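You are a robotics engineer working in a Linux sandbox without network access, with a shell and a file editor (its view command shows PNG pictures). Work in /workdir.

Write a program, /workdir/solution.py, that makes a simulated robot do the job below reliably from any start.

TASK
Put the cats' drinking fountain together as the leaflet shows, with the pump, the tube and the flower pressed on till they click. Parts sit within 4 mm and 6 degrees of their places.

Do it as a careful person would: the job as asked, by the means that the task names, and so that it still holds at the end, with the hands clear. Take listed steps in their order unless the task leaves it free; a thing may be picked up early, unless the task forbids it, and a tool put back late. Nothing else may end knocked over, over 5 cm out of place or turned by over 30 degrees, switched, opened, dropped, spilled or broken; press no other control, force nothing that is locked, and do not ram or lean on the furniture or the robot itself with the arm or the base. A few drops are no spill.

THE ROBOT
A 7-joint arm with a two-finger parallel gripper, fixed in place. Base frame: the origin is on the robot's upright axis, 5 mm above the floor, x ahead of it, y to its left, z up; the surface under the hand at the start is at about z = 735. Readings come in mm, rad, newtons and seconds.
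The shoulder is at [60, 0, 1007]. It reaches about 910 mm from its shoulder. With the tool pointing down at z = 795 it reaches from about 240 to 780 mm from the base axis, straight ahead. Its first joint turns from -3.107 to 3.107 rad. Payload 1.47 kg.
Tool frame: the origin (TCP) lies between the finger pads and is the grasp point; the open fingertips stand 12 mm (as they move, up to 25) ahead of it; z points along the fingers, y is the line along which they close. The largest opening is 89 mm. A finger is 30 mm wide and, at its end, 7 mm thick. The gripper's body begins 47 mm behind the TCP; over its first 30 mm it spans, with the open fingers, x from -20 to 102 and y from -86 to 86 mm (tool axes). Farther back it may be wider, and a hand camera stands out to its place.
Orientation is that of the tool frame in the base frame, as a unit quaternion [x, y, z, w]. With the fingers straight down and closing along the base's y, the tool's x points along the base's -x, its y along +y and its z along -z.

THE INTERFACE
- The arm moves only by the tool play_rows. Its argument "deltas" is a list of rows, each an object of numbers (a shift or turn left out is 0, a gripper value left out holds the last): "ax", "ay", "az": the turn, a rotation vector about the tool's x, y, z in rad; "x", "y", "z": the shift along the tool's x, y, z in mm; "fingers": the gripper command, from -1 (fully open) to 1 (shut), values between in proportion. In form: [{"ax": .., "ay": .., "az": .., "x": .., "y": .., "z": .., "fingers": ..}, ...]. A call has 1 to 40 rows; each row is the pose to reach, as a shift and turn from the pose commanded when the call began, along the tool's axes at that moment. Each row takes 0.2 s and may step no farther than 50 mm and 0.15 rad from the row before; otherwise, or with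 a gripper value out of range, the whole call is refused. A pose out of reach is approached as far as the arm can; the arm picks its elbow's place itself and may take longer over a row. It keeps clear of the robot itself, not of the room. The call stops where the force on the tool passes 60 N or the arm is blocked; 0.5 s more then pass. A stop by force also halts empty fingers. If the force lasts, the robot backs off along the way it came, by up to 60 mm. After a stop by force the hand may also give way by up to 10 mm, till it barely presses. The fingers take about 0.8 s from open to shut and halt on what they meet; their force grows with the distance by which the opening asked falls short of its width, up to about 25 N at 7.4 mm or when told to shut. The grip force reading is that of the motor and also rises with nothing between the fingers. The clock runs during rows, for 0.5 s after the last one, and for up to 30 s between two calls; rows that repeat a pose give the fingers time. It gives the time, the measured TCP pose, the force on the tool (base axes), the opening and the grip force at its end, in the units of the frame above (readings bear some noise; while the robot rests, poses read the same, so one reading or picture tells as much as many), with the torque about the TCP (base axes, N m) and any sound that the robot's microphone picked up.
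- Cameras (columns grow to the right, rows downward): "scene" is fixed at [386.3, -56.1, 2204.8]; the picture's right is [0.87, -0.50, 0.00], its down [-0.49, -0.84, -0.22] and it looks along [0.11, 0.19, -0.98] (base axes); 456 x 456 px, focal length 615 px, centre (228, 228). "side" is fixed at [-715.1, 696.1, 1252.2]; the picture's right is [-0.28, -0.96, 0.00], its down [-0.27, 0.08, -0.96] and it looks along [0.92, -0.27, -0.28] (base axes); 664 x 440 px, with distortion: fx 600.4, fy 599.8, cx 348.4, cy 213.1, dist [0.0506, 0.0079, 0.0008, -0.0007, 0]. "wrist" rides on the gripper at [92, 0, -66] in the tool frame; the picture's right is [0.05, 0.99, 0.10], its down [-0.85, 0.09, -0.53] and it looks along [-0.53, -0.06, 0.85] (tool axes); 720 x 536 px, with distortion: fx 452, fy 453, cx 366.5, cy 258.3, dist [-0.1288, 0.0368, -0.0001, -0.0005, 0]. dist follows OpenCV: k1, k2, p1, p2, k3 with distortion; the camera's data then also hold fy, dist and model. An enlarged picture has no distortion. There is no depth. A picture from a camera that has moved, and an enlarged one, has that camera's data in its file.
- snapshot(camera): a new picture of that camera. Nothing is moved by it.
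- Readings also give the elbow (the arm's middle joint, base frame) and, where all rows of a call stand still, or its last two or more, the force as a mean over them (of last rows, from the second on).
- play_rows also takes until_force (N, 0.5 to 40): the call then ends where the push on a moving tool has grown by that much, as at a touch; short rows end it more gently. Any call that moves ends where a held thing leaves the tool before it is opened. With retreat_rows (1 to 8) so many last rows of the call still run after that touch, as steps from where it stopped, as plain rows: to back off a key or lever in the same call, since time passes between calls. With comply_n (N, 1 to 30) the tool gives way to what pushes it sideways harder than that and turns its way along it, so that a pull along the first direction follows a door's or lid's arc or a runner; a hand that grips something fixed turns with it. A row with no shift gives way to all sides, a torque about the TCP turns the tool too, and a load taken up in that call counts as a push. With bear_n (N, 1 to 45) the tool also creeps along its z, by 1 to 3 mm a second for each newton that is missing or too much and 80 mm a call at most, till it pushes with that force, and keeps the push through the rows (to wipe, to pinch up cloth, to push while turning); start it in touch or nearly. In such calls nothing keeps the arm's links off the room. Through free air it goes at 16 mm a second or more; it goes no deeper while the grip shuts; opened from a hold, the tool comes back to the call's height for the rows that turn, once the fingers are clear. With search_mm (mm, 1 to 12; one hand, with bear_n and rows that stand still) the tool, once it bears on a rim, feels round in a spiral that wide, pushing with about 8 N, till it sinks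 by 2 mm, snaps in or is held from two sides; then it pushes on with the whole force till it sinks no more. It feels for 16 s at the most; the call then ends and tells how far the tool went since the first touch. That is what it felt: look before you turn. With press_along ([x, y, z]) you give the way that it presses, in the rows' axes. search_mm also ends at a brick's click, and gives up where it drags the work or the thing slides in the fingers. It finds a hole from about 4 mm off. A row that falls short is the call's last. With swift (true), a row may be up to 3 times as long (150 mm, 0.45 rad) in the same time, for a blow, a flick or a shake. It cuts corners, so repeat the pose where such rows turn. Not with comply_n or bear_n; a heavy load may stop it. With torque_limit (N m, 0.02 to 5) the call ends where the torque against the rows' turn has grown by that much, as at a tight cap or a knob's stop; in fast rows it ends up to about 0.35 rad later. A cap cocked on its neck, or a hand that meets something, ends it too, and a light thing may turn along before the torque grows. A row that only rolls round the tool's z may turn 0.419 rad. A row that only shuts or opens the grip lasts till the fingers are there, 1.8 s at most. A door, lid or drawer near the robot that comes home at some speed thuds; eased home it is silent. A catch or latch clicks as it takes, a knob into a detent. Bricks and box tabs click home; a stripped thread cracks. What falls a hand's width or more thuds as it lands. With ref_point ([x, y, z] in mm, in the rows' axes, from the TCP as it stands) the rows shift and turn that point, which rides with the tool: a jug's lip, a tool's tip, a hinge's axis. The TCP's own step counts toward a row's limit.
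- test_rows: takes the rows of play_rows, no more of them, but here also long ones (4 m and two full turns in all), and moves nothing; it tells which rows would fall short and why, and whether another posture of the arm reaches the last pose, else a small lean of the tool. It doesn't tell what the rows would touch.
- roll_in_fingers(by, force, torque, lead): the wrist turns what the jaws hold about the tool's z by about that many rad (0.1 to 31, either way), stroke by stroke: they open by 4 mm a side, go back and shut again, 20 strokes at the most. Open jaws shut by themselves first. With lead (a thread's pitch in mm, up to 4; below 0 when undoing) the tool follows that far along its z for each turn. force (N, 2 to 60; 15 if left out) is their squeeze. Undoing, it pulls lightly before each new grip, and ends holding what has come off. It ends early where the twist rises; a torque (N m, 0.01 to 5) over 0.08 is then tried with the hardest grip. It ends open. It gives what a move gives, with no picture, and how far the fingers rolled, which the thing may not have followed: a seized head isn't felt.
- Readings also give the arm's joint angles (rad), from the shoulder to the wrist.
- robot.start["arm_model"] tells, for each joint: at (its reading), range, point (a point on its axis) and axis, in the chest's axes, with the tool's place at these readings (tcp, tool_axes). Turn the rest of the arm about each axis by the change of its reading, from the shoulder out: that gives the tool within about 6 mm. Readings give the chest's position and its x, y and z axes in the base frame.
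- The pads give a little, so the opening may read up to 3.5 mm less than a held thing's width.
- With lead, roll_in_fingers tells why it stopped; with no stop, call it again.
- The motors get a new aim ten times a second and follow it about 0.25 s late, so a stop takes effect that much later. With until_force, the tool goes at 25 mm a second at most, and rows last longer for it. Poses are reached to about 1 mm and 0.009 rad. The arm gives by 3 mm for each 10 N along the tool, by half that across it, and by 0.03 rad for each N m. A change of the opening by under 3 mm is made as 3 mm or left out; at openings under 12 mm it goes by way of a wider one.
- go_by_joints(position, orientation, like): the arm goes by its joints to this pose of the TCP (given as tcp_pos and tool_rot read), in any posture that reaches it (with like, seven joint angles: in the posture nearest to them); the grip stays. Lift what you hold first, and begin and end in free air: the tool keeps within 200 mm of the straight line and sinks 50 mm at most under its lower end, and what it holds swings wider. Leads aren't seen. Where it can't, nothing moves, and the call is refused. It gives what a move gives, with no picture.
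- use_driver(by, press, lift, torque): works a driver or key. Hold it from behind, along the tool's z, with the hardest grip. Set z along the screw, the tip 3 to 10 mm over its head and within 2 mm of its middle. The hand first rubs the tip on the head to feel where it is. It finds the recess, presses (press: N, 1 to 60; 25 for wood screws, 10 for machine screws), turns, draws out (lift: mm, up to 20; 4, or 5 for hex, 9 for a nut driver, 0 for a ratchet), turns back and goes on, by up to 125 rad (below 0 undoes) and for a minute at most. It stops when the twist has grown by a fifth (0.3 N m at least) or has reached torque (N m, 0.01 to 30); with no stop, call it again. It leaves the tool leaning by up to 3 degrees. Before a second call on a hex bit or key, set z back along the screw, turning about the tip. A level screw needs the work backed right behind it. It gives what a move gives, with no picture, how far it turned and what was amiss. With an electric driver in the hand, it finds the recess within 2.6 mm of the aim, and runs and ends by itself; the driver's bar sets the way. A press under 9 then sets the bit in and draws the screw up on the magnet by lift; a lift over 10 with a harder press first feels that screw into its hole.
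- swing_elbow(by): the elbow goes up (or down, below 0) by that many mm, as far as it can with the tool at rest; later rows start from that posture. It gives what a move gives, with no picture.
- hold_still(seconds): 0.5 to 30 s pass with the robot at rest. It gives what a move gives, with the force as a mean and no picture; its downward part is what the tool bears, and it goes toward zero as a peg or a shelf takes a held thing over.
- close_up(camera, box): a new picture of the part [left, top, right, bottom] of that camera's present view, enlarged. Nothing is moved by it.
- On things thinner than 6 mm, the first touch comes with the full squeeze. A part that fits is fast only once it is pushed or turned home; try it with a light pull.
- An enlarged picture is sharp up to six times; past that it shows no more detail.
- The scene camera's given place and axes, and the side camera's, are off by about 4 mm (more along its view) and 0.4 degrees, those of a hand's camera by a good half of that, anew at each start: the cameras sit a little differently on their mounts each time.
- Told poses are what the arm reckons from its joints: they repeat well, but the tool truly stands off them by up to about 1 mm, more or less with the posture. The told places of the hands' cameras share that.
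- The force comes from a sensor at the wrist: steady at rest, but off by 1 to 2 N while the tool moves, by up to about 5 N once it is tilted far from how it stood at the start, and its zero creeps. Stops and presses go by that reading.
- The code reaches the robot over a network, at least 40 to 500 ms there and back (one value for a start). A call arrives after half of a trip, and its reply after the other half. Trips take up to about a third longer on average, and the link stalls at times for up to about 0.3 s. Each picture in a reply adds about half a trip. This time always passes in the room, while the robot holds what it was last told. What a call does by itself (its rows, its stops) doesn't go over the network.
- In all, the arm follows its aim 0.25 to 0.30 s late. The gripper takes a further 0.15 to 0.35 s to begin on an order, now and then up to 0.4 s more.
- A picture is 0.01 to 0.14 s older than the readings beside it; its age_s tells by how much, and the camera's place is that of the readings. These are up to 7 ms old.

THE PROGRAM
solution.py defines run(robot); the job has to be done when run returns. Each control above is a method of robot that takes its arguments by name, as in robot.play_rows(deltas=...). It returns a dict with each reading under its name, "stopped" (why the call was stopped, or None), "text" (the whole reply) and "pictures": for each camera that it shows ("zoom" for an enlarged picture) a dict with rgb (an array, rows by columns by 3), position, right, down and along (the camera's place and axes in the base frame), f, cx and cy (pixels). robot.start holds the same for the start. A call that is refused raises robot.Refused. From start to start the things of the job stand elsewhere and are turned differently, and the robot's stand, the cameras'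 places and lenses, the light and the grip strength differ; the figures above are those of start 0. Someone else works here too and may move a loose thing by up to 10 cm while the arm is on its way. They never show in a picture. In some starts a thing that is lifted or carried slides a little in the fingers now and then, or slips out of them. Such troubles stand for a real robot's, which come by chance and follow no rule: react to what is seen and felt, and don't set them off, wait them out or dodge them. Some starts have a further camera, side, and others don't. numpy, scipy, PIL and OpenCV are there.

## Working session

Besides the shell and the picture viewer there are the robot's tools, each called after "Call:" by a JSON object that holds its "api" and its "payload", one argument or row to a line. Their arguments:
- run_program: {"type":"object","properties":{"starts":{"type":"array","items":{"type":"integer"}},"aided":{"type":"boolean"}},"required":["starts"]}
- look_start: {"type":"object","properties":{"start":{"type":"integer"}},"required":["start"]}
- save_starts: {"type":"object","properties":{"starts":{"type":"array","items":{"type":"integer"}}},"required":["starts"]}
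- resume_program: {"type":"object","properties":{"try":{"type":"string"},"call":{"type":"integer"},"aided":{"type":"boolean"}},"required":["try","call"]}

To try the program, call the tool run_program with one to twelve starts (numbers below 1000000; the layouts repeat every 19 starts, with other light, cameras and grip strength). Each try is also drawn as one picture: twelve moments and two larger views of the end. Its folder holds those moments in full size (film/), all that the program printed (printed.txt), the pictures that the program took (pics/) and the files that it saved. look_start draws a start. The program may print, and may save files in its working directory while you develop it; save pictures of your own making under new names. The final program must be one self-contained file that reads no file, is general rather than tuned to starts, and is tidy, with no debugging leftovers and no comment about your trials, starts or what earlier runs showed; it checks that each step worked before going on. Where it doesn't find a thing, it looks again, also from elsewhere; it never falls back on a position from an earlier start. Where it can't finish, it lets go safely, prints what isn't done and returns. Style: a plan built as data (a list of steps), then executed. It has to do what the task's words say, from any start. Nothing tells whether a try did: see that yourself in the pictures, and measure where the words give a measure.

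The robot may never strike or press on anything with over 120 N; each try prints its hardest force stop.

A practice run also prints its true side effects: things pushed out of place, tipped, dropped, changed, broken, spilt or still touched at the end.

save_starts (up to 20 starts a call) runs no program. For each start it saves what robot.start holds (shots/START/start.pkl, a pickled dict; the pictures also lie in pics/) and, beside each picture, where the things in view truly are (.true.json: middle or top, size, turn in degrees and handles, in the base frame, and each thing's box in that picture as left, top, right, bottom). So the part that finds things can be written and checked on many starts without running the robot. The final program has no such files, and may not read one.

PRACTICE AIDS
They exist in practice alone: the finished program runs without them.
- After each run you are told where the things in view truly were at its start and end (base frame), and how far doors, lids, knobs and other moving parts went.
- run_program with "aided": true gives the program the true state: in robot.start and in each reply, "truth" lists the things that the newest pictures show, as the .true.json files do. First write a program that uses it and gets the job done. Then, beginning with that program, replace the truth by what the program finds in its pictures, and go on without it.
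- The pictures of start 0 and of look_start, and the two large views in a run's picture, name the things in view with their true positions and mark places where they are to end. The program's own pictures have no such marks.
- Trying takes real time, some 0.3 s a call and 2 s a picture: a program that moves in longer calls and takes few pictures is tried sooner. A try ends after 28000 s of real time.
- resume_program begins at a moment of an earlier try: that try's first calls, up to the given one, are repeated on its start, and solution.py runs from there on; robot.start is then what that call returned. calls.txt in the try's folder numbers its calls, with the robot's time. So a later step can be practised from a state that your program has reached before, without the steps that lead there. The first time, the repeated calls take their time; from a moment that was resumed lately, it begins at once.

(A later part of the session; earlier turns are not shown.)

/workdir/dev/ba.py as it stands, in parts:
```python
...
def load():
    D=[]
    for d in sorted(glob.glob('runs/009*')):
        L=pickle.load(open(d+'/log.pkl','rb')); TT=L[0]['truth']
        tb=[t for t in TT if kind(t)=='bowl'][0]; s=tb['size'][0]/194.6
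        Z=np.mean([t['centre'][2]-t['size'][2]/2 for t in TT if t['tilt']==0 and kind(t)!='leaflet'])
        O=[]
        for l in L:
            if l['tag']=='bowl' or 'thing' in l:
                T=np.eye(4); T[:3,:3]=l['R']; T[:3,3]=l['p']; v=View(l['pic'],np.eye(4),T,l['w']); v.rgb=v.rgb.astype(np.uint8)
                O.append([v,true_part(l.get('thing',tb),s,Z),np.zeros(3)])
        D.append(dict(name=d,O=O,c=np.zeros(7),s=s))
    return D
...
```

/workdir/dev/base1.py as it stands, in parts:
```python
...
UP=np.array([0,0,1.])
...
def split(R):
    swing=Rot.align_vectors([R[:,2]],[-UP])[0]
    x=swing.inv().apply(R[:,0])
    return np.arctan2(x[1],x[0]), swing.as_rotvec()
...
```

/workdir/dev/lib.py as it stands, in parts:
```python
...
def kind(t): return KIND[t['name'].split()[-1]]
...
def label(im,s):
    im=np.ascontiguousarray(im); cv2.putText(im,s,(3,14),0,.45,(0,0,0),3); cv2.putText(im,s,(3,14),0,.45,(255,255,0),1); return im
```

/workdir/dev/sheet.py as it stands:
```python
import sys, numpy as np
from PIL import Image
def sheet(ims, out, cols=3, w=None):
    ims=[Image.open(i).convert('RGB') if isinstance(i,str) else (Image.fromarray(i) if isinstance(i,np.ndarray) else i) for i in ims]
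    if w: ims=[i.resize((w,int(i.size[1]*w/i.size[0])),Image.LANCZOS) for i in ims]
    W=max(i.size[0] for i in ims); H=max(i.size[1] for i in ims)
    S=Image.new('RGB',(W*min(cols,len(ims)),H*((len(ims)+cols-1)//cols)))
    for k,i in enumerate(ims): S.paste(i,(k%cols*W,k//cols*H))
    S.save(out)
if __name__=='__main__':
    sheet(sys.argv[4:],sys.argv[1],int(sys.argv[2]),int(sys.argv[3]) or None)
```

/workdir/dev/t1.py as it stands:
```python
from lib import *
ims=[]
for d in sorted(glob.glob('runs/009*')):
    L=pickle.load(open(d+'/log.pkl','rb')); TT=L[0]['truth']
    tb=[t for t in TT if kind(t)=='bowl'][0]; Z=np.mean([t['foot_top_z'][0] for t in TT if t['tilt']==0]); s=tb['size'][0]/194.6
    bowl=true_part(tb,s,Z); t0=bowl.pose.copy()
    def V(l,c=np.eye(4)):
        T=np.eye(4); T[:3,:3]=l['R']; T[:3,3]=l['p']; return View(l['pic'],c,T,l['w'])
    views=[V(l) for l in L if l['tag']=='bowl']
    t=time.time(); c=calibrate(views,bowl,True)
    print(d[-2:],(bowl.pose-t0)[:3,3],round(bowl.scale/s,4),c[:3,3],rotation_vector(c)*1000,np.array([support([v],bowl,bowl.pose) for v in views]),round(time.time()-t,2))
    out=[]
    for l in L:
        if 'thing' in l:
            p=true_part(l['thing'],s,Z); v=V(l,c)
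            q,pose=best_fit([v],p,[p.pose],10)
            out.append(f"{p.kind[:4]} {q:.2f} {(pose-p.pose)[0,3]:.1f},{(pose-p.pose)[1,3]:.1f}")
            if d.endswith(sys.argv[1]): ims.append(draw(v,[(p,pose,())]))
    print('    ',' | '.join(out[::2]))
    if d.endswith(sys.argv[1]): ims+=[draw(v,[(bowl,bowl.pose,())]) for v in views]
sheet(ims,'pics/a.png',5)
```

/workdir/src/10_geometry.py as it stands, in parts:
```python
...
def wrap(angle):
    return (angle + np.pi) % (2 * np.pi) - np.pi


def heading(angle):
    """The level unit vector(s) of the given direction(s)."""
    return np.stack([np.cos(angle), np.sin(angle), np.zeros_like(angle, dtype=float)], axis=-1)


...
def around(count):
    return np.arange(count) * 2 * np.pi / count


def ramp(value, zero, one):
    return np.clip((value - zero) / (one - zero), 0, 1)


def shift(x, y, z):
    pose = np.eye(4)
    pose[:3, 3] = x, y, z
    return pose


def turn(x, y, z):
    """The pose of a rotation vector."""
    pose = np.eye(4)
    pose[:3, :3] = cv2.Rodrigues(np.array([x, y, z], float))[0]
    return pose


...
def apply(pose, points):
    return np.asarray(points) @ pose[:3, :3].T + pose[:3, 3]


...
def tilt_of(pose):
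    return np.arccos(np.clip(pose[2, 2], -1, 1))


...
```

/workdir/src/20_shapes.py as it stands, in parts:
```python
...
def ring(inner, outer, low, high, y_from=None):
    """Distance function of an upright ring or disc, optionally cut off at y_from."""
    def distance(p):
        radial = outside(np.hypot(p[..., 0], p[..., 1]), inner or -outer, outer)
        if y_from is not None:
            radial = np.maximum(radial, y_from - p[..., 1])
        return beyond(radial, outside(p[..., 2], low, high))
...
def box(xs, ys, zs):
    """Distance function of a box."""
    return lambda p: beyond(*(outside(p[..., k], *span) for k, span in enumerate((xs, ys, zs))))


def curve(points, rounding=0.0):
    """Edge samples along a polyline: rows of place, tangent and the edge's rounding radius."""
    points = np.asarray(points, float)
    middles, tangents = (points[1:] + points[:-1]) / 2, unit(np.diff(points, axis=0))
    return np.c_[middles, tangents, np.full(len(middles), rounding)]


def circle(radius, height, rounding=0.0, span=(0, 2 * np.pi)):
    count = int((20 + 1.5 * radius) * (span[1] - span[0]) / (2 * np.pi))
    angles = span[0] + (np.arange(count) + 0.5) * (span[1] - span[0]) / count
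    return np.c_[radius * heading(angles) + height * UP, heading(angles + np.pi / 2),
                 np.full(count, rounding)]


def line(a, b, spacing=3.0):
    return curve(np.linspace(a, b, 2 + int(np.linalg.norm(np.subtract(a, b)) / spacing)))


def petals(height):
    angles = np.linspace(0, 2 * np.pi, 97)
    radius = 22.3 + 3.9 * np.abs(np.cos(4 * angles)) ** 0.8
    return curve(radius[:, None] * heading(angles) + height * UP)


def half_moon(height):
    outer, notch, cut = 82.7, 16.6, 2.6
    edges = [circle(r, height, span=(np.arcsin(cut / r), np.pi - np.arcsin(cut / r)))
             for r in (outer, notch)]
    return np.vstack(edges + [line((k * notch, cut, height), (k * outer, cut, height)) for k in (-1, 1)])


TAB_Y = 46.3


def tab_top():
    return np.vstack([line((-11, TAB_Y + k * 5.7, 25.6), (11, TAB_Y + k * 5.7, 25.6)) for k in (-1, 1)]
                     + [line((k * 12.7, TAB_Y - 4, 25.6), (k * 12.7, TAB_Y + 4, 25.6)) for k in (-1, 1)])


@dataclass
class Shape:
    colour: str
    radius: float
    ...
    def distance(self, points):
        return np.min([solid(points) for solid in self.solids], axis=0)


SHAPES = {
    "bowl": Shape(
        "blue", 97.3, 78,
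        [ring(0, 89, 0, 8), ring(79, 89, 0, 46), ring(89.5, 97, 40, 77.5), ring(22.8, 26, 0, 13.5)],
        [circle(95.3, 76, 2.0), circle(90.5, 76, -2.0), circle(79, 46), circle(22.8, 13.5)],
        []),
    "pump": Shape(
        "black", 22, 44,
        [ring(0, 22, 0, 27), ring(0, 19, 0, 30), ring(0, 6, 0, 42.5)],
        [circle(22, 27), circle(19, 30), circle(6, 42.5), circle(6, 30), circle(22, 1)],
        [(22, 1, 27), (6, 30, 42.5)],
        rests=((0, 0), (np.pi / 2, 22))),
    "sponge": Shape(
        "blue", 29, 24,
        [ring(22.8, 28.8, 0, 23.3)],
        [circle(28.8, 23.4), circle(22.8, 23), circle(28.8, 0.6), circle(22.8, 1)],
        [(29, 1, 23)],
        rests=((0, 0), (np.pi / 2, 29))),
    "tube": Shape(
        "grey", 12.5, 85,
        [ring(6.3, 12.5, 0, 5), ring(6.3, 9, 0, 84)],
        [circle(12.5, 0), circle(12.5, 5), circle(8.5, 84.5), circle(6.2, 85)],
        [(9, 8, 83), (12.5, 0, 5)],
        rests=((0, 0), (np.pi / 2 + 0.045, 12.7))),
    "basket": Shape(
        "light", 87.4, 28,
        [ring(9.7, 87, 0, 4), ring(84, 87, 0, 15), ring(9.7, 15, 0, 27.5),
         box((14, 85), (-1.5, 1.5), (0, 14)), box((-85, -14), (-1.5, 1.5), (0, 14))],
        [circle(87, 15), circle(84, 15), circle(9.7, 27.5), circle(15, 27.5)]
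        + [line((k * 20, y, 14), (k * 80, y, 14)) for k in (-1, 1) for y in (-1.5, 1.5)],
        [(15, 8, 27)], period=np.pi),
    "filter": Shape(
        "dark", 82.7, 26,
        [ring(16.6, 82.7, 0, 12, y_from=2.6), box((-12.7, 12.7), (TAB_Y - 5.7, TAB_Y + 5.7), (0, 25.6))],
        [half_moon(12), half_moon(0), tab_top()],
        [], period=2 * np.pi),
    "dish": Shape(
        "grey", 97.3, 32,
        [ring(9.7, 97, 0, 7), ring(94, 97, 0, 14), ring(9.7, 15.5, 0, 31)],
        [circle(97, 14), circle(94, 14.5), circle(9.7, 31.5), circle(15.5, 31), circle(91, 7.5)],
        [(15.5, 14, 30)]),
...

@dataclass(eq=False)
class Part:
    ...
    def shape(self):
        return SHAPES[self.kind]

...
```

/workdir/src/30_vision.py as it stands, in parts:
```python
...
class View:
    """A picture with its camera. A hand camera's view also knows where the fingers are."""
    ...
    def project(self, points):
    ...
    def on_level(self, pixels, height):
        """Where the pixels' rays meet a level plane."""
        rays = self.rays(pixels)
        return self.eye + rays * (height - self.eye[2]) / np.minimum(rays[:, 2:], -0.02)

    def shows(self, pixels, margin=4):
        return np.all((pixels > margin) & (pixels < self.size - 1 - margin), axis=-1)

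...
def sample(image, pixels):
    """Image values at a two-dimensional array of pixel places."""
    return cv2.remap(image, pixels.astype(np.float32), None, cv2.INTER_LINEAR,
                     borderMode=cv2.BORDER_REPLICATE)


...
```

View /workdir/pics/a.png

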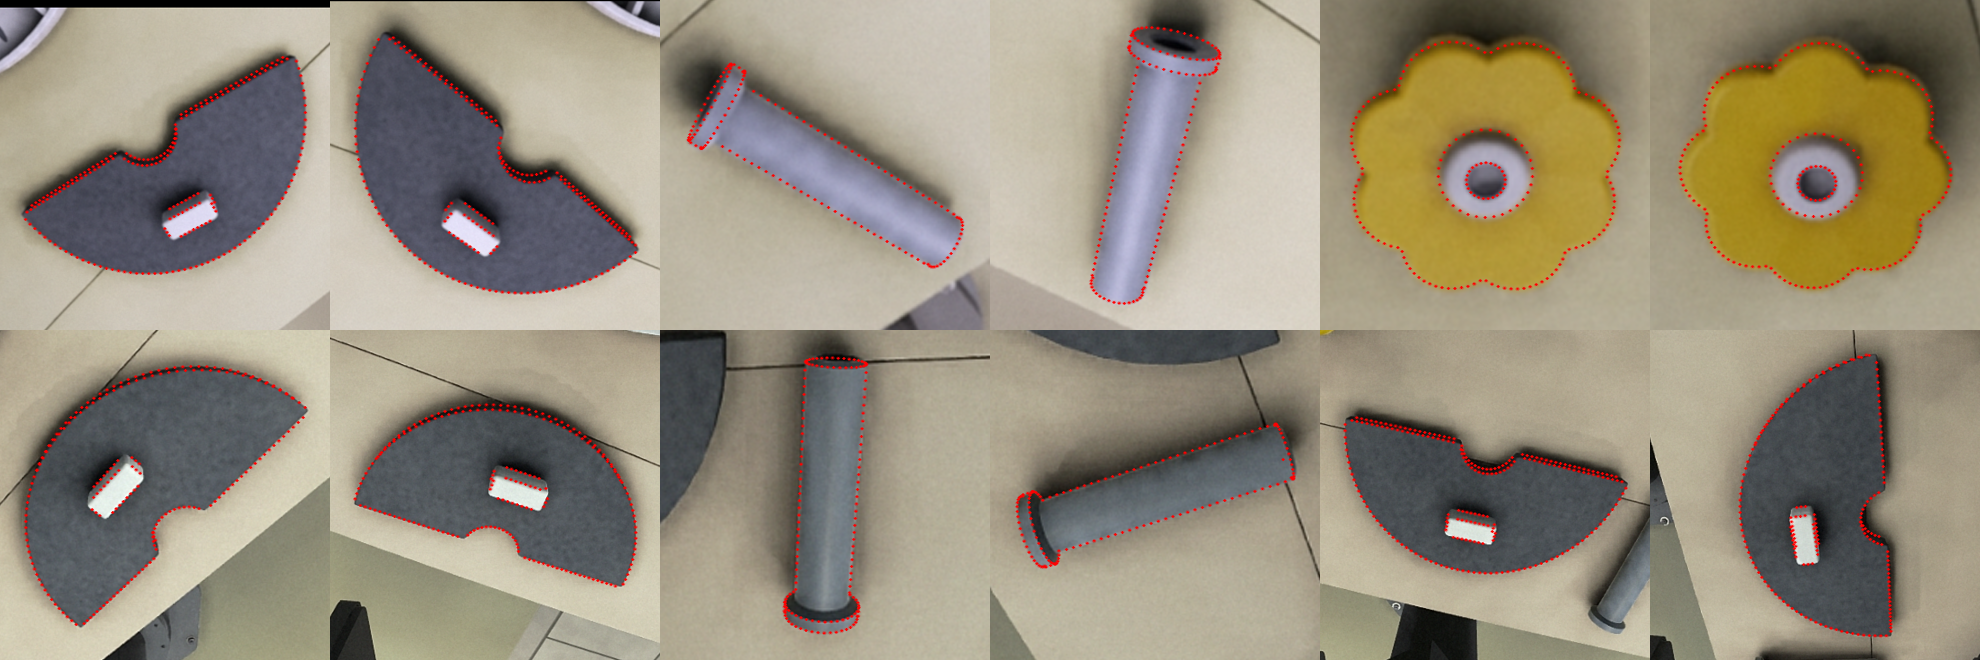

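```bash
cd /workdir && python3 - <<'E'
s=open('src/20_shapes.py').read()
a=s.index("def petals(height):"); b=s.index("@dataclass\nclass Shape")
s=s[:a]+'''def petals(height):
    angles = np.linspace(0, 2 * np.pi, 97)
    aside = wrap(8 * angles) / 8
    radius = 16.8 * np.cos(aside) + np.sqrt(10.1 ** 2 - (16.8 * np.sin(aside)) ** 2)
    return curve(radius[:, None] * heading(angles) + height * UP)


def half_moon(height):
    outer, notch, cut = 82.5, 16.5, 2.9
    edges = [circle(r, height, span=(np.arcsin(cut / r), np.pi - np.arcsin(cut / r)))
             for r in (outer, notch)]
    return np.vstack(edges + [line((k * notch, cut, height), (k * outer, cut, height)) for k in (-1, 1)])


TAB_Y = 47.1


def tab(half_width, height):
    return np.vstack([line((-11, TAB_Y + k * half_width, height), (11, TAB_Y + k * half_width, height))
                      for k in (-1, 1)]
                     + [line((k * 14, TAB_Y - 4, height), (k * 14, TAB_Y + 4, height)) for k in (-1, 1)])


'''+s[b:]
a=s.index("SHAPES = {"); b=s.index("@dataclass(eq=False)")
s=s[:a]+'''SHAPES = {
    "bowl": Shape(
        "blue", 97.3, 78,
        [ring(0, 89, 0, 8), ring(79, 89, 0, 46), ring(89.5, 97, 40, 77.5), ring(22.8, 26, 0, 13.5)],
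        [circle(94.9, 76.6, 2.0), circle(90.8, 77.8, -1.0), circle(23.7, 14.1)],
        []),
    "pump": Shape(
        "black", 22, 44,
        [ring(0, 22, 0, 27), ring(0, 19, 0, 30), ring(0, 6, 0, 42.5)],
        [circle(21.9, 27.2), circle(6, 42.8), circle(6, 30.5), circle(22, 1.4)],
        [(22, 2, 27), (6, 30, 42.5)],
        rests=((0, 0), (np.pi / 2, 22))),
    "sponge": Shape(
        "blue", 29, 24,
        [ring(22.8, 28.8, 0, 23.3)],
        [circle(28.8, 23.6), circle(22.75, 23.2), circle(29, 1.1), circle(22.9, 1.1)],
        [(29, 1, 23)],
        rests=((0, 0), (np.pi / 2, 29))),
    "tube": Shape(
        "grey", 12.5, 85,
        [ring(6.3, 12.3, 0, 4.2), ring(6.3, 9, 0, 84)],
        [circle(12.3, 0), circle(12.4, 4.2), circle(6.8, 0.3), circle(8.9, 84.1), circle(6.2, 85)],
        [(9, 8, 83), (12.4, 0, 4)],
        rests=((0, 0), (np.pi / 2 + 0.045, 12.7))),
    "basket": Shape(
        "light", 87.4, 28,
        [ring(9.7, 87, 0, 4), ring(84, 87, 0, 15.5), ring(9.7, 15, 0, 28),
         box((14, 85), (-1.5, 1.5), (0, 14)), box((-85, -14), (-1.5, 1.5), (0, 14))],
        [circle(87.15, 15.8), circle(84, 16.3), circle(9.6, 28.5), circle(14.75, 28.2)]
        + [line((k * 20, y, 14.2), (k * 80, y, 14.2)) for k in (-1, 1) for y in (-1.5, 1.5)],
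        [(15, 12, 27)], period=np.pi),
    "filter": Shape(
        "dark", 82.7, 26,
        [ring(16.6, 82.5, 0, 10.6, y_from=2.9), box((-14, 14), (TAB_Y - 5.8, TAB_Y + 5.8), (0, 25.6))],
        [half_moon(10.6), half_moon(0.8), tab(5.8, 25.7), tab(6.3, 13.2)],
        [], period=2 * np.pi),
    "dish": Shape(
        "grey", 97.3, 32,
        [ring(9.7, 97, 0, 10), ring(93, 97, 0, 15), ring(9.7, 15.5, 0, 32)],
        [circle(96.85, 14.9), circle(93, 15.4), circle(87, 11.8), circle(9.6, 32.8), circle(15.5, 32)],
        [(15.5, 16, 30)]),
    "flower": Shape(
        "yellow", 26, 27,
        [ring(0, 14, 0, 20), ring(0, 24, 19, 24.5), ring(3.8, 8.5, 19, 28)],
        [petals(25), circle(3.7, 29.2), circle(9.1, 26.1), circle(14, 0.5)],
        [(14, 1, 18)], period=np.pi / 4,
        rests=((0, 0), (np.pi, 27), (1.0, 11.8))),
}


'''+s[b:]
open('src/20_shapes.py','w').write(s)
s=open('dev/t1.py').read()
s=s.replace("Z=np.mean([t['foot_top_z'][0] for t in TT if t['tilt']==0])","Z=np.mean([t['centre'][2]-t['size'][2]/2 for t in TT if t['tilt']==0 and kind(t)!='leaflet'])")
open('dev/t1.py','w').write(s)
E
python3 dev/t1.py 26; sed -i 's/calibrate(views,bowl,True)/calibrate(views,bowl,False)/' dev/t1.py;  python3 dev/t1.py 26 | grep -v "^  "
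```

```text
19 [-0.21 -0.18  0.01] 0.9988 [ 0.3  -1.92  0.55] [1.78 0.36 0.04] [0.96 0.83 0.82 0.91] 0.14
     filt 0.92 0.6,-0.1 | tube 0.78 -0.2,-0.1 | bask 0.90 0.6,0.3 | spon 0.96 -0.3,0.6 | pump 0.84 0.6,0.4 | flow 0.97 0.6,-0.4 | filt 0.87 0.4,0.7 | dish 0.84 0.0,0.3
20 [ 0.03 -0.85 -0.01] 0.9991 [-2.02 -1.25 -0.1 ] [ 1.51 -0.53  0.48] [0.93 0.9  0.64 0.83] 0.13
     filt 0.91 -0.2,-0.6 | bask 0.97 0.4,-0.7 | pump 0.92 0.4,-0.5 | spon 0.97 -0.2,-0.3 | tube 0.93 0.4,-0.1 | filt 0.92 0.5,-0.6 | dish 0.86 -0.4,-0.6 | flow 0.96 0.0,-0.7
21 [-0.42  0.16 -0.01] 0.9989 [-0.96  0.13 -0.25] [ 2.2  -1.35 -0.58] [0.97 0.89 0.7  0.9 ] 0.13
     filt 0.91 -0.2,-0.1 | spon 0.93 -0.5,-0.0 | bask 0.96 0.4,-0.5 | tube 0.86 0.3,0.7 | pump 0.84 0.2,-0.3 | flow 0.91 0.1,0.2 | dish 0.85 0.4,-0.4 | filt 0.92 0.3,0.3
22 [-0.53  0.02 -0.03] 0.998 [-0.25  0.87 -0.83] [ 1.73 -0.22 -0.27] [0.96 0.86 0.67 0.91] 0.14
     filt 0.91 -0.1,-0.2 | pump 0.87 -0.8,-0.0 | dish 0.91 -0.7,-0.1 | spon 0.97 -0.5,-0.5 | tube 0.52 6.4,2.6 | flow 0.94 -0.4,-0.7 | bask 0.98 -0.4,-0.5 | filt 0.94 -0.0,-0.2
23 [-0.16  0.12 -0.02] 0.9988 [-1.75  0.48 -0.75] [ 2.15 -1.4  -0.78] [0.96 0.92 0.76 0.95] 0.14
     filt 0.94 -0.7,0.5 | flow 0.98 -0.3,0.1 | bask 0.99 -0.5,0.3 | pump 0.92 -0.5,0.2 | spon 0.98 -1.2,0.2 | tube 0.88 -1.0,-0.4 | dish 0.78 -0.5,0.1 | filt 0.93 -0.3,0.1
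24 [-0.25 -0.05 -0.01] 1.0022 [-1.08  0.66  0.49] [ 0.48 -0.99 -0.1 ] [0.93 0.88 0.85 0.88] 0.13
     filt 0.88 -0.2,-0.4 | dish 0.94 0.1,0.4 | flow 0.89 -0.4,-0.0 | spon 0.94 -0.7,-0.4 | pump 0.88 -0.7,0.3 | tube 0.68 5.1,4.7 | bask 0.95 0.4,-0.7 | filt 0.96 -0.3,-0.6
25 [ 0.28  0.66 -0.03] 1.001 [-0.01  3.25 -1.91] [-1.56  1.14  1.2 ] [0.94 0.93 0.81 0.93] 0.13
     filt 0.93 0.9,0.6 | dish 0.91 1.1,1.4 | spon 0.96 0.6,1.5 | flow 0.97 0.8,1.5 | tube 0.85 1.1,1.2 | pump 0.89 -0.1,1.5 | bask 0.98 -0.2,1.4 | filt 0.87 -0.6,1.1
26 [ 0.57 -1.4   0.02] 1.0035 [-1.94 -1.1   1.96] [ 1.96 -1.28 -0.16] [0.98 0.91 0.63 0.87] 0.13
     filt 0.90 0.7,-1.2 | dish 0.77 0.7,-1.5 | flow 0.90 0.9,-1.0 | spon 0.98 0.8,-0.4 | pump 0.89 0.4,-0.6 | tube 0.82 1.5,-0.2 | filt 0.90 0.7,0.2 | bask 0.87 1.0,-1.0
27 [-0.29  0.3  -0.01] 1.0038 [-0.1   0.62  0.54] [1.13 1.58 1.65] [0.96 0.88 0.59 0.92] 0.14
     filt 0.91 -0.3,-0.7 | dish 0.70 0.0,-0.2 | tube 0.88 -0.1,-0.3 | flow 0.97 0.4,-0.2 | pump 0.94 -0.6,0.1 | filt 0.88 0.6,0.6 | spon 0.95 0.4,-0.4 | bask 0.89 -0.4,-0.0
28 [-0.07  0.58  0.01] 1.0035 [0.87 0.62 1.94] [-0.61  0.21 -0.09] [0.97 0.84 0.79 0.95] 0.13
     filt 0.90 1.0,0.3 | spon 0.96 0.3,0.2 | dish 0.90 0.4,-0.0 | pump 0.93 0.6,0.4 | flow 0.88 0.7,0.0 | tube 0.83 -0.3,0.1 | filt 0.90 0.3,0.1 | bask 0.93 0.3,0.1
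34 [ 0.    0.31 -0.02] 0.9947 [-0.17 -1.38 -2.6 ] [ 1.45 -1.44 -1.12] [0.94 0.9  0.9  0.89] 0.13
     filt 0.79 -0.2,-0.0 | bask 0.84 -0.0,-0.3 | pump 0.82 1.1,-0.3 | tube 0.62 -1.3,3.0 | dish 0.82 0.1,0.6 | spon 0.97 0.6,1.2 | flow 0.86 0.5,0.5 | filt 0.90 -0.1,0.7
35 [-0.07  0.19 -0.04] 0.9968 [ 0.35  0.56 -2.36] [ 0.61  0.11 -0.15] [0.97 0.91 0.7  0.91] 0.14
     filt 0.94 -0.7,-0.2 | bask 0.96 -0.2,0.4 | spon 0.96 0.0,0.3 | flow 0.94 -0.5,0.5 | tube 0.75 -1.0,0.2 | pump 0.84 -0.4,0.3 | dish 0.87 -0.9,0.4 | filt 0.94 -0.8,0.4
19 [-0.22 -0.2   0.53] 0.9987 [ 0.31 -1.6   0.13] [2.03 0.38 0.08] [0.96 0.85 0.81 0.91] 0.14
20 [ 0.05 -0.85 -0.42] 0.9994 [-1.98 -1.49  0.22] [ 1.19 -0.58  0.47] [0.93 0.89 0.64 0.84] 0.13
21 [-0.42  0.19 -1.08] 0.999 [-1.01 -0.56  0.61] [ 1.67 -1.29 -0.56] [0.98 0.89 0.72 0.89] 0.13
22 [-0.46  0.03 -1.89] 0.9988 [-0.32 -0.19  0.66] [ 0.67 -0.3  -0.39] [0.95 0.86 0.7  0.91] 0.13
23 [-0.15  0.15 -1.13] 0.9986 [-1.59 -0.16  0.28] [ 1.43 -1.55 -0.78] [0.97 0.9  0.78 0.96] 0.13
24 [-0.23 -0.03 -0.69] 1.0028 [-1.12  0.29  0.94] [ 0.24 -1.   -0.14] [0.91 0.88 0.85 0.87] 0.12
25 [ 0.33  0.69 -2.43] 1.0008 [-0.13  1.84  0.13] [-2.3   1.14  1.12] [0.95 0.93 0.79 0.93] 0.12
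26 [ 0.53 -1.42  0.95] 1.0031 [-1.94 -0.59  1.18] [ 2.55 -1.27 -0.09] [0.96 0.92 0.57 0.89] 0.14
27 [-0.27  0.31 -0.75] 1.0036 [-0.08  0.18  1.22] [0.76 1.59 1.69] [0.97 0.87 0.61 0.92] 0.13
28 [-0.09  0.57  0.64] 1.0036 [0.86 1.02 1.39] [-0.28  0.23 -0.08] [0.97 0.84 0.79 0.95] 0.13
34 [ 0.02  0.35 -1.49] 0.9956 [-0.26 -2.23 -1.63] [ 1.05 -1.35 -1.02] [0.9  0.89 0.89 0.89] 0.13
35 [-0.02  0.25 -2.49] 0.9977 [ 0.24 -0.9  -0.35] [-1.1   0.41  0.09] [1.   0.91 0.71 0.91] 0.14
```

```bash
cd /workdir && cat > dev/v2.py <<'E'
from lib import *
ims=[]
for d in sorted(glob.glob('runs/009*')):
    L=pickle.load(open(d+'/log.pkl','rb')); ims.append(label(L[0]['pic']['rgb'],d[-2:]))
sheet(ims,'pics/a.png',4)
S=pickle.load(open('shots/3/start.pkl','rb')); print(S.keys()); print(S['arm_model']); print(S['chest position'],S['chest axes'])
E
python3 dev/v2.py
```

```text
dict_keys(['stopped', 'text', 't', 'tcp_pos', 'tool_rot', 'wrist_force', 'wrist_torque', 'gripper_width', 'finger_force', 'joint angles', 'elbow', 'chest position', 'chest axes', 'pictures', 'arm_model'])
{'at': [0.99606, -0.3187, -0.00052, 2.15339, 0.00017, 1.30778, -2.14588], 'range': [[-3.05433, 3.05433], [-2.02458, 2.05949], [-3.05433, 3.05433], [-0.05236, 3.15905], [-3.05433, 3.05433], [-1.65806, 3.10669], [-3.05433, 3.05433]], 'point': [[60.0, 0.0, 0.0], [60.0, 0.0, 0.0], [10.1, -77.0, 278.3], [37.2, -35.2, 294.7], [228.1, 259.2, 280.2], [228.1, 259.2, 280.2], [269.4, 322.9, 183.1]], 'axis': [[0.0, 0.0, 1.0], [-0.8393, 0.5436, 0.0], [-0.1703, -0.2629, 0.9497], [-0.8391, 0.544, 0.0002], [0.5252, 0.81, -0.2609], [-0.839, 0.5441, 0.0004], [-0.0008, -0.0005, -1.0]], 'slides': [False, False, False, False, False, False, False], 'tcp': [269.3, 322.8, 33.3], 'tool_axes': [[-1.0, 0.0002, 0.0008], [0.0002, 1.0, -0.0005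], [-0.0008, -0.0005, -1.0]]}
[0.0, 0.1, 1007.0] [[1.0, 0.0002, 0.0], [-0.0002, 1.0, 0.0], [0.0, 0.0, 1.0]]
```

View /workdir/pics/a.png

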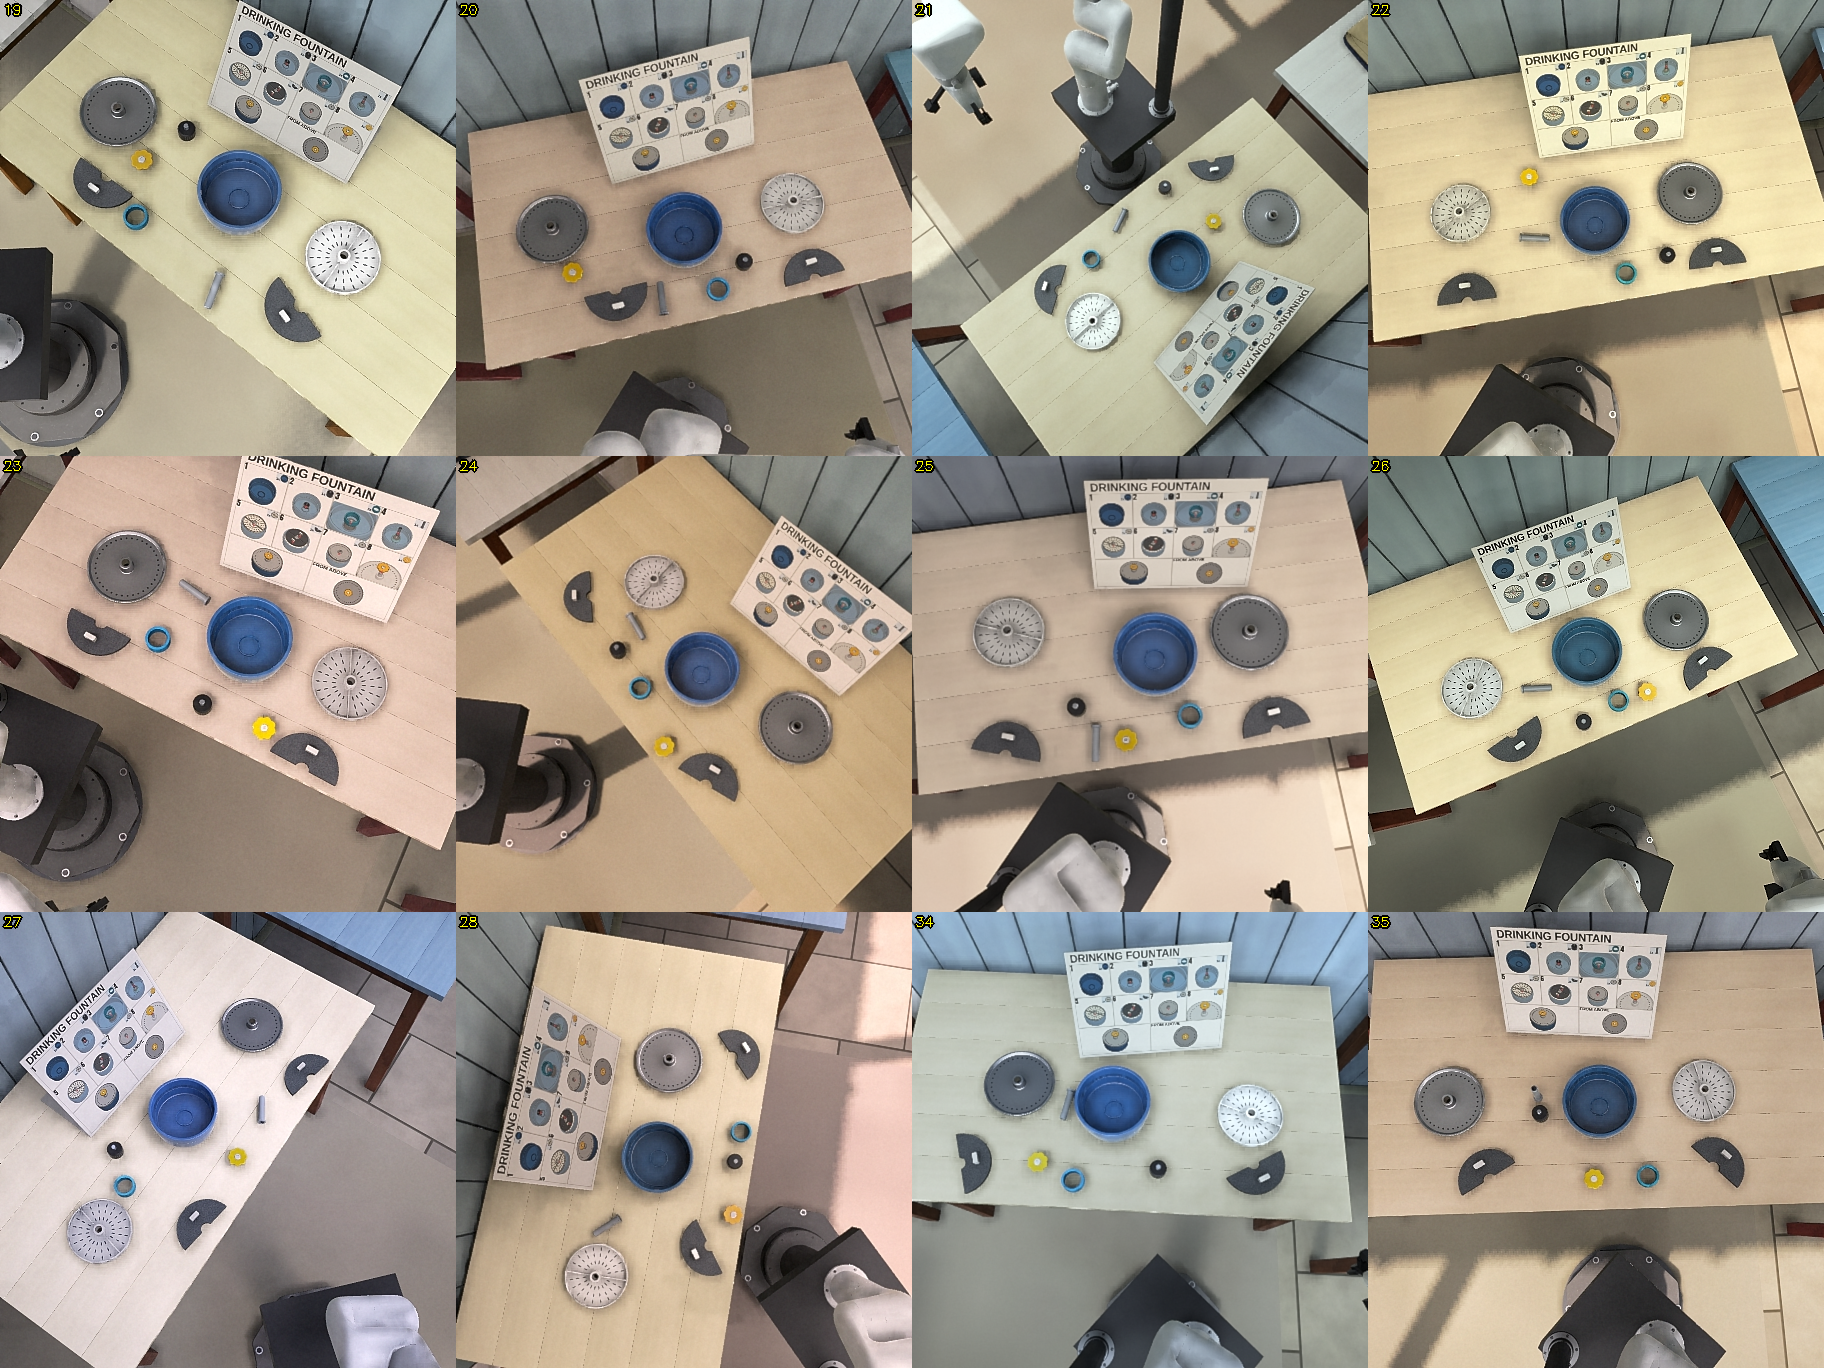

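```bash
cd /workdir && cat > src/40_survey.py <<'E'
# ---------------------------------------------------------------------------- finding parts from afar

CELL = 2.5      # pitch of the table's map


def grid_of(half):
    steps = CELL * np.arange(-half, half + 1)
    return np.stack(np.broadcast_arrays(steps[None], steps[:, None], 0.0), axis=-1)


def resting(part, rest, yaw, place):
    """The part's pose in one of its rests, with its middle over a place on the table."""
    tilt, height = rest
    pose = turn(0, 0, yaw) @ turn(0, tilt, 0)
    return shift(*place + height * part.scale * UP - apply(pose, part.middle) * [1, 1, 0]) @ pose


def shadow_gap(part, pose, cells):
    """Distance of each cell from the part as seen from above."""
    middle = apply(pose, part.middle)
    heights = middle[2] + np.linspace(-0.45, 0.45, 5) * part.scale * part.shape.height * pose[2, 2]
    return np.min([part.distance(cells * [1, 1, 0] + height * UP, pose) for height in heights], axis=0)


class TableMap:
    """A picture laid flat on the table, with how much each cell looks like each colour of part."""

    HALF, LEVEL = 270, 15.0

    def __init__(self, view, centre):
        self.view, self.table = view, centre[2]
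        self.cells = grid_of(self.HALF) + centre + self.LEVEL * UP
        pixels = view.project(self.cells)
        shown = view.shows(pixels)
        red, green, blue = np.moveaxis(np.log(sample(view.rgb, pixels) + 10), -1, 0)
        tones = np.dstack([(red + green + blue) / 3, red - green, (red + green) / 2 - blue])
        near = tones[shown & (np.linalg.norm(self.cells - centre, axis=2) < 380)]
        near = near[::1 + len(near) // 600]
        alike = np.linalg.norm((near[:, None] - near) / [0.08, 0.025, 0.03], axis=2) < 1
        light, redder, warmer = np.moveaxis(tones - near[alike[alike.sum(1).argmax()]].mean(0), -1, 0)
        blue = ramp(-redder, 0.12, 0.25) * ramp(-redder - warmer, 0.35, 0.6)
        yellow = ramp(warmer, 0.2, 0.5)
        plain = (1 - blue) * (1 - yellow)
        neutral = ramp(-warmer - 0.5 * redder, 0.03, 0.1) * plain
        self.likeness = {
            "blue": blue, "yellow": yellow,
            "light": neutral * ramp(light, -0.4, -0.2),
            "grey": neutral * ramp(light, 0.02, -0.1),
            "dark": plain * ramp(light, -0.25, -0.45),
            "black": plain * ramp(light, -0.4, -0.75)}
        self.bare = (1 - neutral) * plain * ramp(light, -0.7, -0.4) * shown
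        self.open = shown.astype(np.float32)

    def explain(self, part):
        """Marks the cells that a known part covers, so that no other is found there."""
        middle = apply(part.pose, part.middle)
        reach = part.scale * (part.shape.radius + part.shape.height)
        near = np.linalg.norm(self.cells - middle, axis=2) < reach
        rays = self.view.eye - self.cells[near]
        heights = np.linspace(0, 2 * (middle[2] - self.table), 12) - self.LEVEL
        gaps = np.min([part.distance(self.cells[near] + rays * h / rays[:, 2:]) for h in heights], axis=0)
        near[near] = gaps < 3.5
        self.open[near], self.bare[near] = 0, 0.8

    def search(self, part):
        """The pose in which the part best explains the map, and how well it does, from 0 to 1."""
        likeness = (self.likeness[part.shape.colour] * self.open).astype(np.float32)
        surround = (self.bare * (1 - likeness)).astype(np.float32)
        allowed = np.ones_like(likeness)
        for miss in part.misses:
            allowed *= np.linalg.norm((self.cells - miss)[..., :2], axis=2) > 20
        patch = grid_of(int((max(part.shape.radius, part.shape.height / 2) * 1.25 + 12) / CELL))
        best = 0.0, None
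        for rest in part.shape.rests:
            turns = np.sin(rest[0]) > 0.1 or part.shape.period > np.pi
            for yaw in around(24 if turns else 1):
                gaps = shadow_gap(part, resting(part, rest, yaw, np.zeros(3)), patch)
                inside, rim = ((mask / mask.sum()).astype(np.float32)
                               for mask in (gaps < 0.5, (gaps > 4) & (gaps < 10 + 0.1 * part.shape.radius)))
                merit = cv2.filter2D(likeness, -1, inside) * cv2.filter2D(surround, -1, rim) * allowed
                if merit.max() > best[0]:
                    cell = self.cells[np.unravel_index(merit.argmax(), merit.shape)]
                    height = apply(resting(part, rest, yaw, np.zeros(3)), part.middle)[2]
                    ray = self.view.eye - cell
                    place = cell + ray * (height - self.LEVEL) / ray[2] - height * UP
                    best = float(merit.max()), resting(part, rest, yaw, place)
        return best


E
cat > dev/t2.py <<'E'
from lib import *
import json
def test(name,pic,TT):
    v=View(pic); c=v.on_level([v.size/2],738)[0]
    t0=time.time(); m=TableMap(v,c); out=[]
    s=[t for t in TT if kind(t)=='bowl']; s=s[0]['size'][0]/194.6 if s else 1; off=0
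    for k in 'bowl dish basket filter filter flower sponge pump tube'.split():
        p=Part(k,scale=1 if k=='bowl' else s); q,p.pose=m.search(p); m.explain(p)
        mid=apply(p.pose,p.middle); T=[t for t in TT if kind(t)==k]
        if not T: out.append(f'{k[:4]} {q:.2f} hidden'); continue
        t=min(T,key=lambda t:np.linalg.norm(t['centre']-mid)); e=(mid-t['centre']-off)[:2]
        if k=='bowl': off=np.r_[e,0]; out.append('c%.0f'%np.linalg.norm((c-mid)[:2]))
        out.append(f'{k[:4]} {q:.2f} {np.linalg.norm(e):.0f}'+('L' if tilt_of(p.pose)>.2 else ''))
    print(name,' | '.join(out),'%.1fs'%(time.time()-t0))
for d in sorted(glob.glob('runs/009*')):
    L=pickle.load(open(d+'/log.pkl','rb')); test(d[-2:],L[0]['pic'],L[0]['truth'])
S=[pickle.load(open(f'shots/{i}/start.pkl','rb')) for i in range(0,60,2)]
print(np.ptp([s['chest position'] for s in S],axis=0),np.ptp([s['arm_model']['point'][1] for s in S],axis=0), np.min([s['tcp_pos'] for s in S],axis=0))
E
python3 dev/t2.py
```

```text
19 c96 | bowl 0.57 25 | dish 0.92 20 | bask 0.92 20 | filt 0.94 19 | filt 0.77 18 | flow 0.68 293L | spon 0.55 18 | pump 0.78 23 | tube 0.69 19L 4.5s
20 c38 | bowl 0.45 6 | dish 0.91 14 | bask 0.93 18 | filt 0.93 14 | filt 0.89 14 | flow 0.71 17 | spon 0.53 14 | pump 0.84 15 | tube 0.80 16L 4.3s
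21 c162 | bowl 0.69 6 | dish 0.90 9 | bask 0.94 12 | filt 0.92 9 | filt 0.87 10 | flow 0.77 4 | spon 0.56 11 | pump 0.82 11 | tube 0.70 8L 4.4s
22 c13 | bowl 0.88 2 | dish 0.95 9 | bask 0.84 6 | filt 0.89 7 | filt 0.88 13 | flow 0.83 3 | spon 0.71 4 | pump 0.90 7 | tube 0.86 6L 4.3s
23 c127 | bowl 0.57 17 | dish 0.92 24 | bask 0.86 21 | filt 0.90 25 | filt 0.88 23 | flow 0.85 19 | spon 0.60 21 | pump 0.90 22 | tube 0.79 21L 4.2s
24 c59 | bowl 0.70 10 | dish 0.96 13 | bask 0.89 17 | filt 0.89 20 | filt 0.86 14 | flow 0.79 10 | spon 0.58 12 | pump 0.78 14 | tube 0.71 13L 4.5s
25 c116 | bowl 0.44 35 | dish 0.94 47 | bask 0.85 45 | filt 0.92 47 | filt 0.86 45 | flow 0.85 43 | spon 0.60 44 | pump 0.89 44 | tube 0.84 42L 4.6s
26 c73 | bowl 0.45 17 | dish 0.94 16 | bask 0.85 19 | filt 0.93 19 | filt 0.92 13 | flow 0.78 19 | spon 0.68 15 | pump 0.87 18 | tube 0.64 19L 4.6s
27 c145 | bowl 0.81 17 | dish 0.95 13 | bask 0.73 13 | filt 0.95 14 | filt 0.92 14 | flow 0.86 10 | spon 0.69 10 | pump 0.88 15 | tube 0.92 13L 4.5s
28 c87 | bowl 0.70 3 | dish 0.92 1 | bask 0.88 5 | filt 0.89 1 | filt 0.88 2 | flow 0.68 5 | spon 0.62 4 | pump 0.86 4 | tube 0.83 7L 4.8s
34 c105 | bowl 0.48 10 | dish 0.95 8 | bask 0.96 11 | filt 0.95 6 | filt 0.91 10 | flow 0.83 11 | spon 0.64 7 | pump 0.88 8 | tube 0.68 37 4.6s
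35 c97 | bowl 0.89 15 | dish 0.94 8 | bask 0.89 8 | filt 0.94 10 | filt 0.93 9 | flow 0.85 5 | spon 0.68 6 | pump 0.83 9 | tube 0.75 21 4.6s
[0.5 0.4 0.4] [0. 0. 0.] [ -34.1 -250.6  994.3]
```

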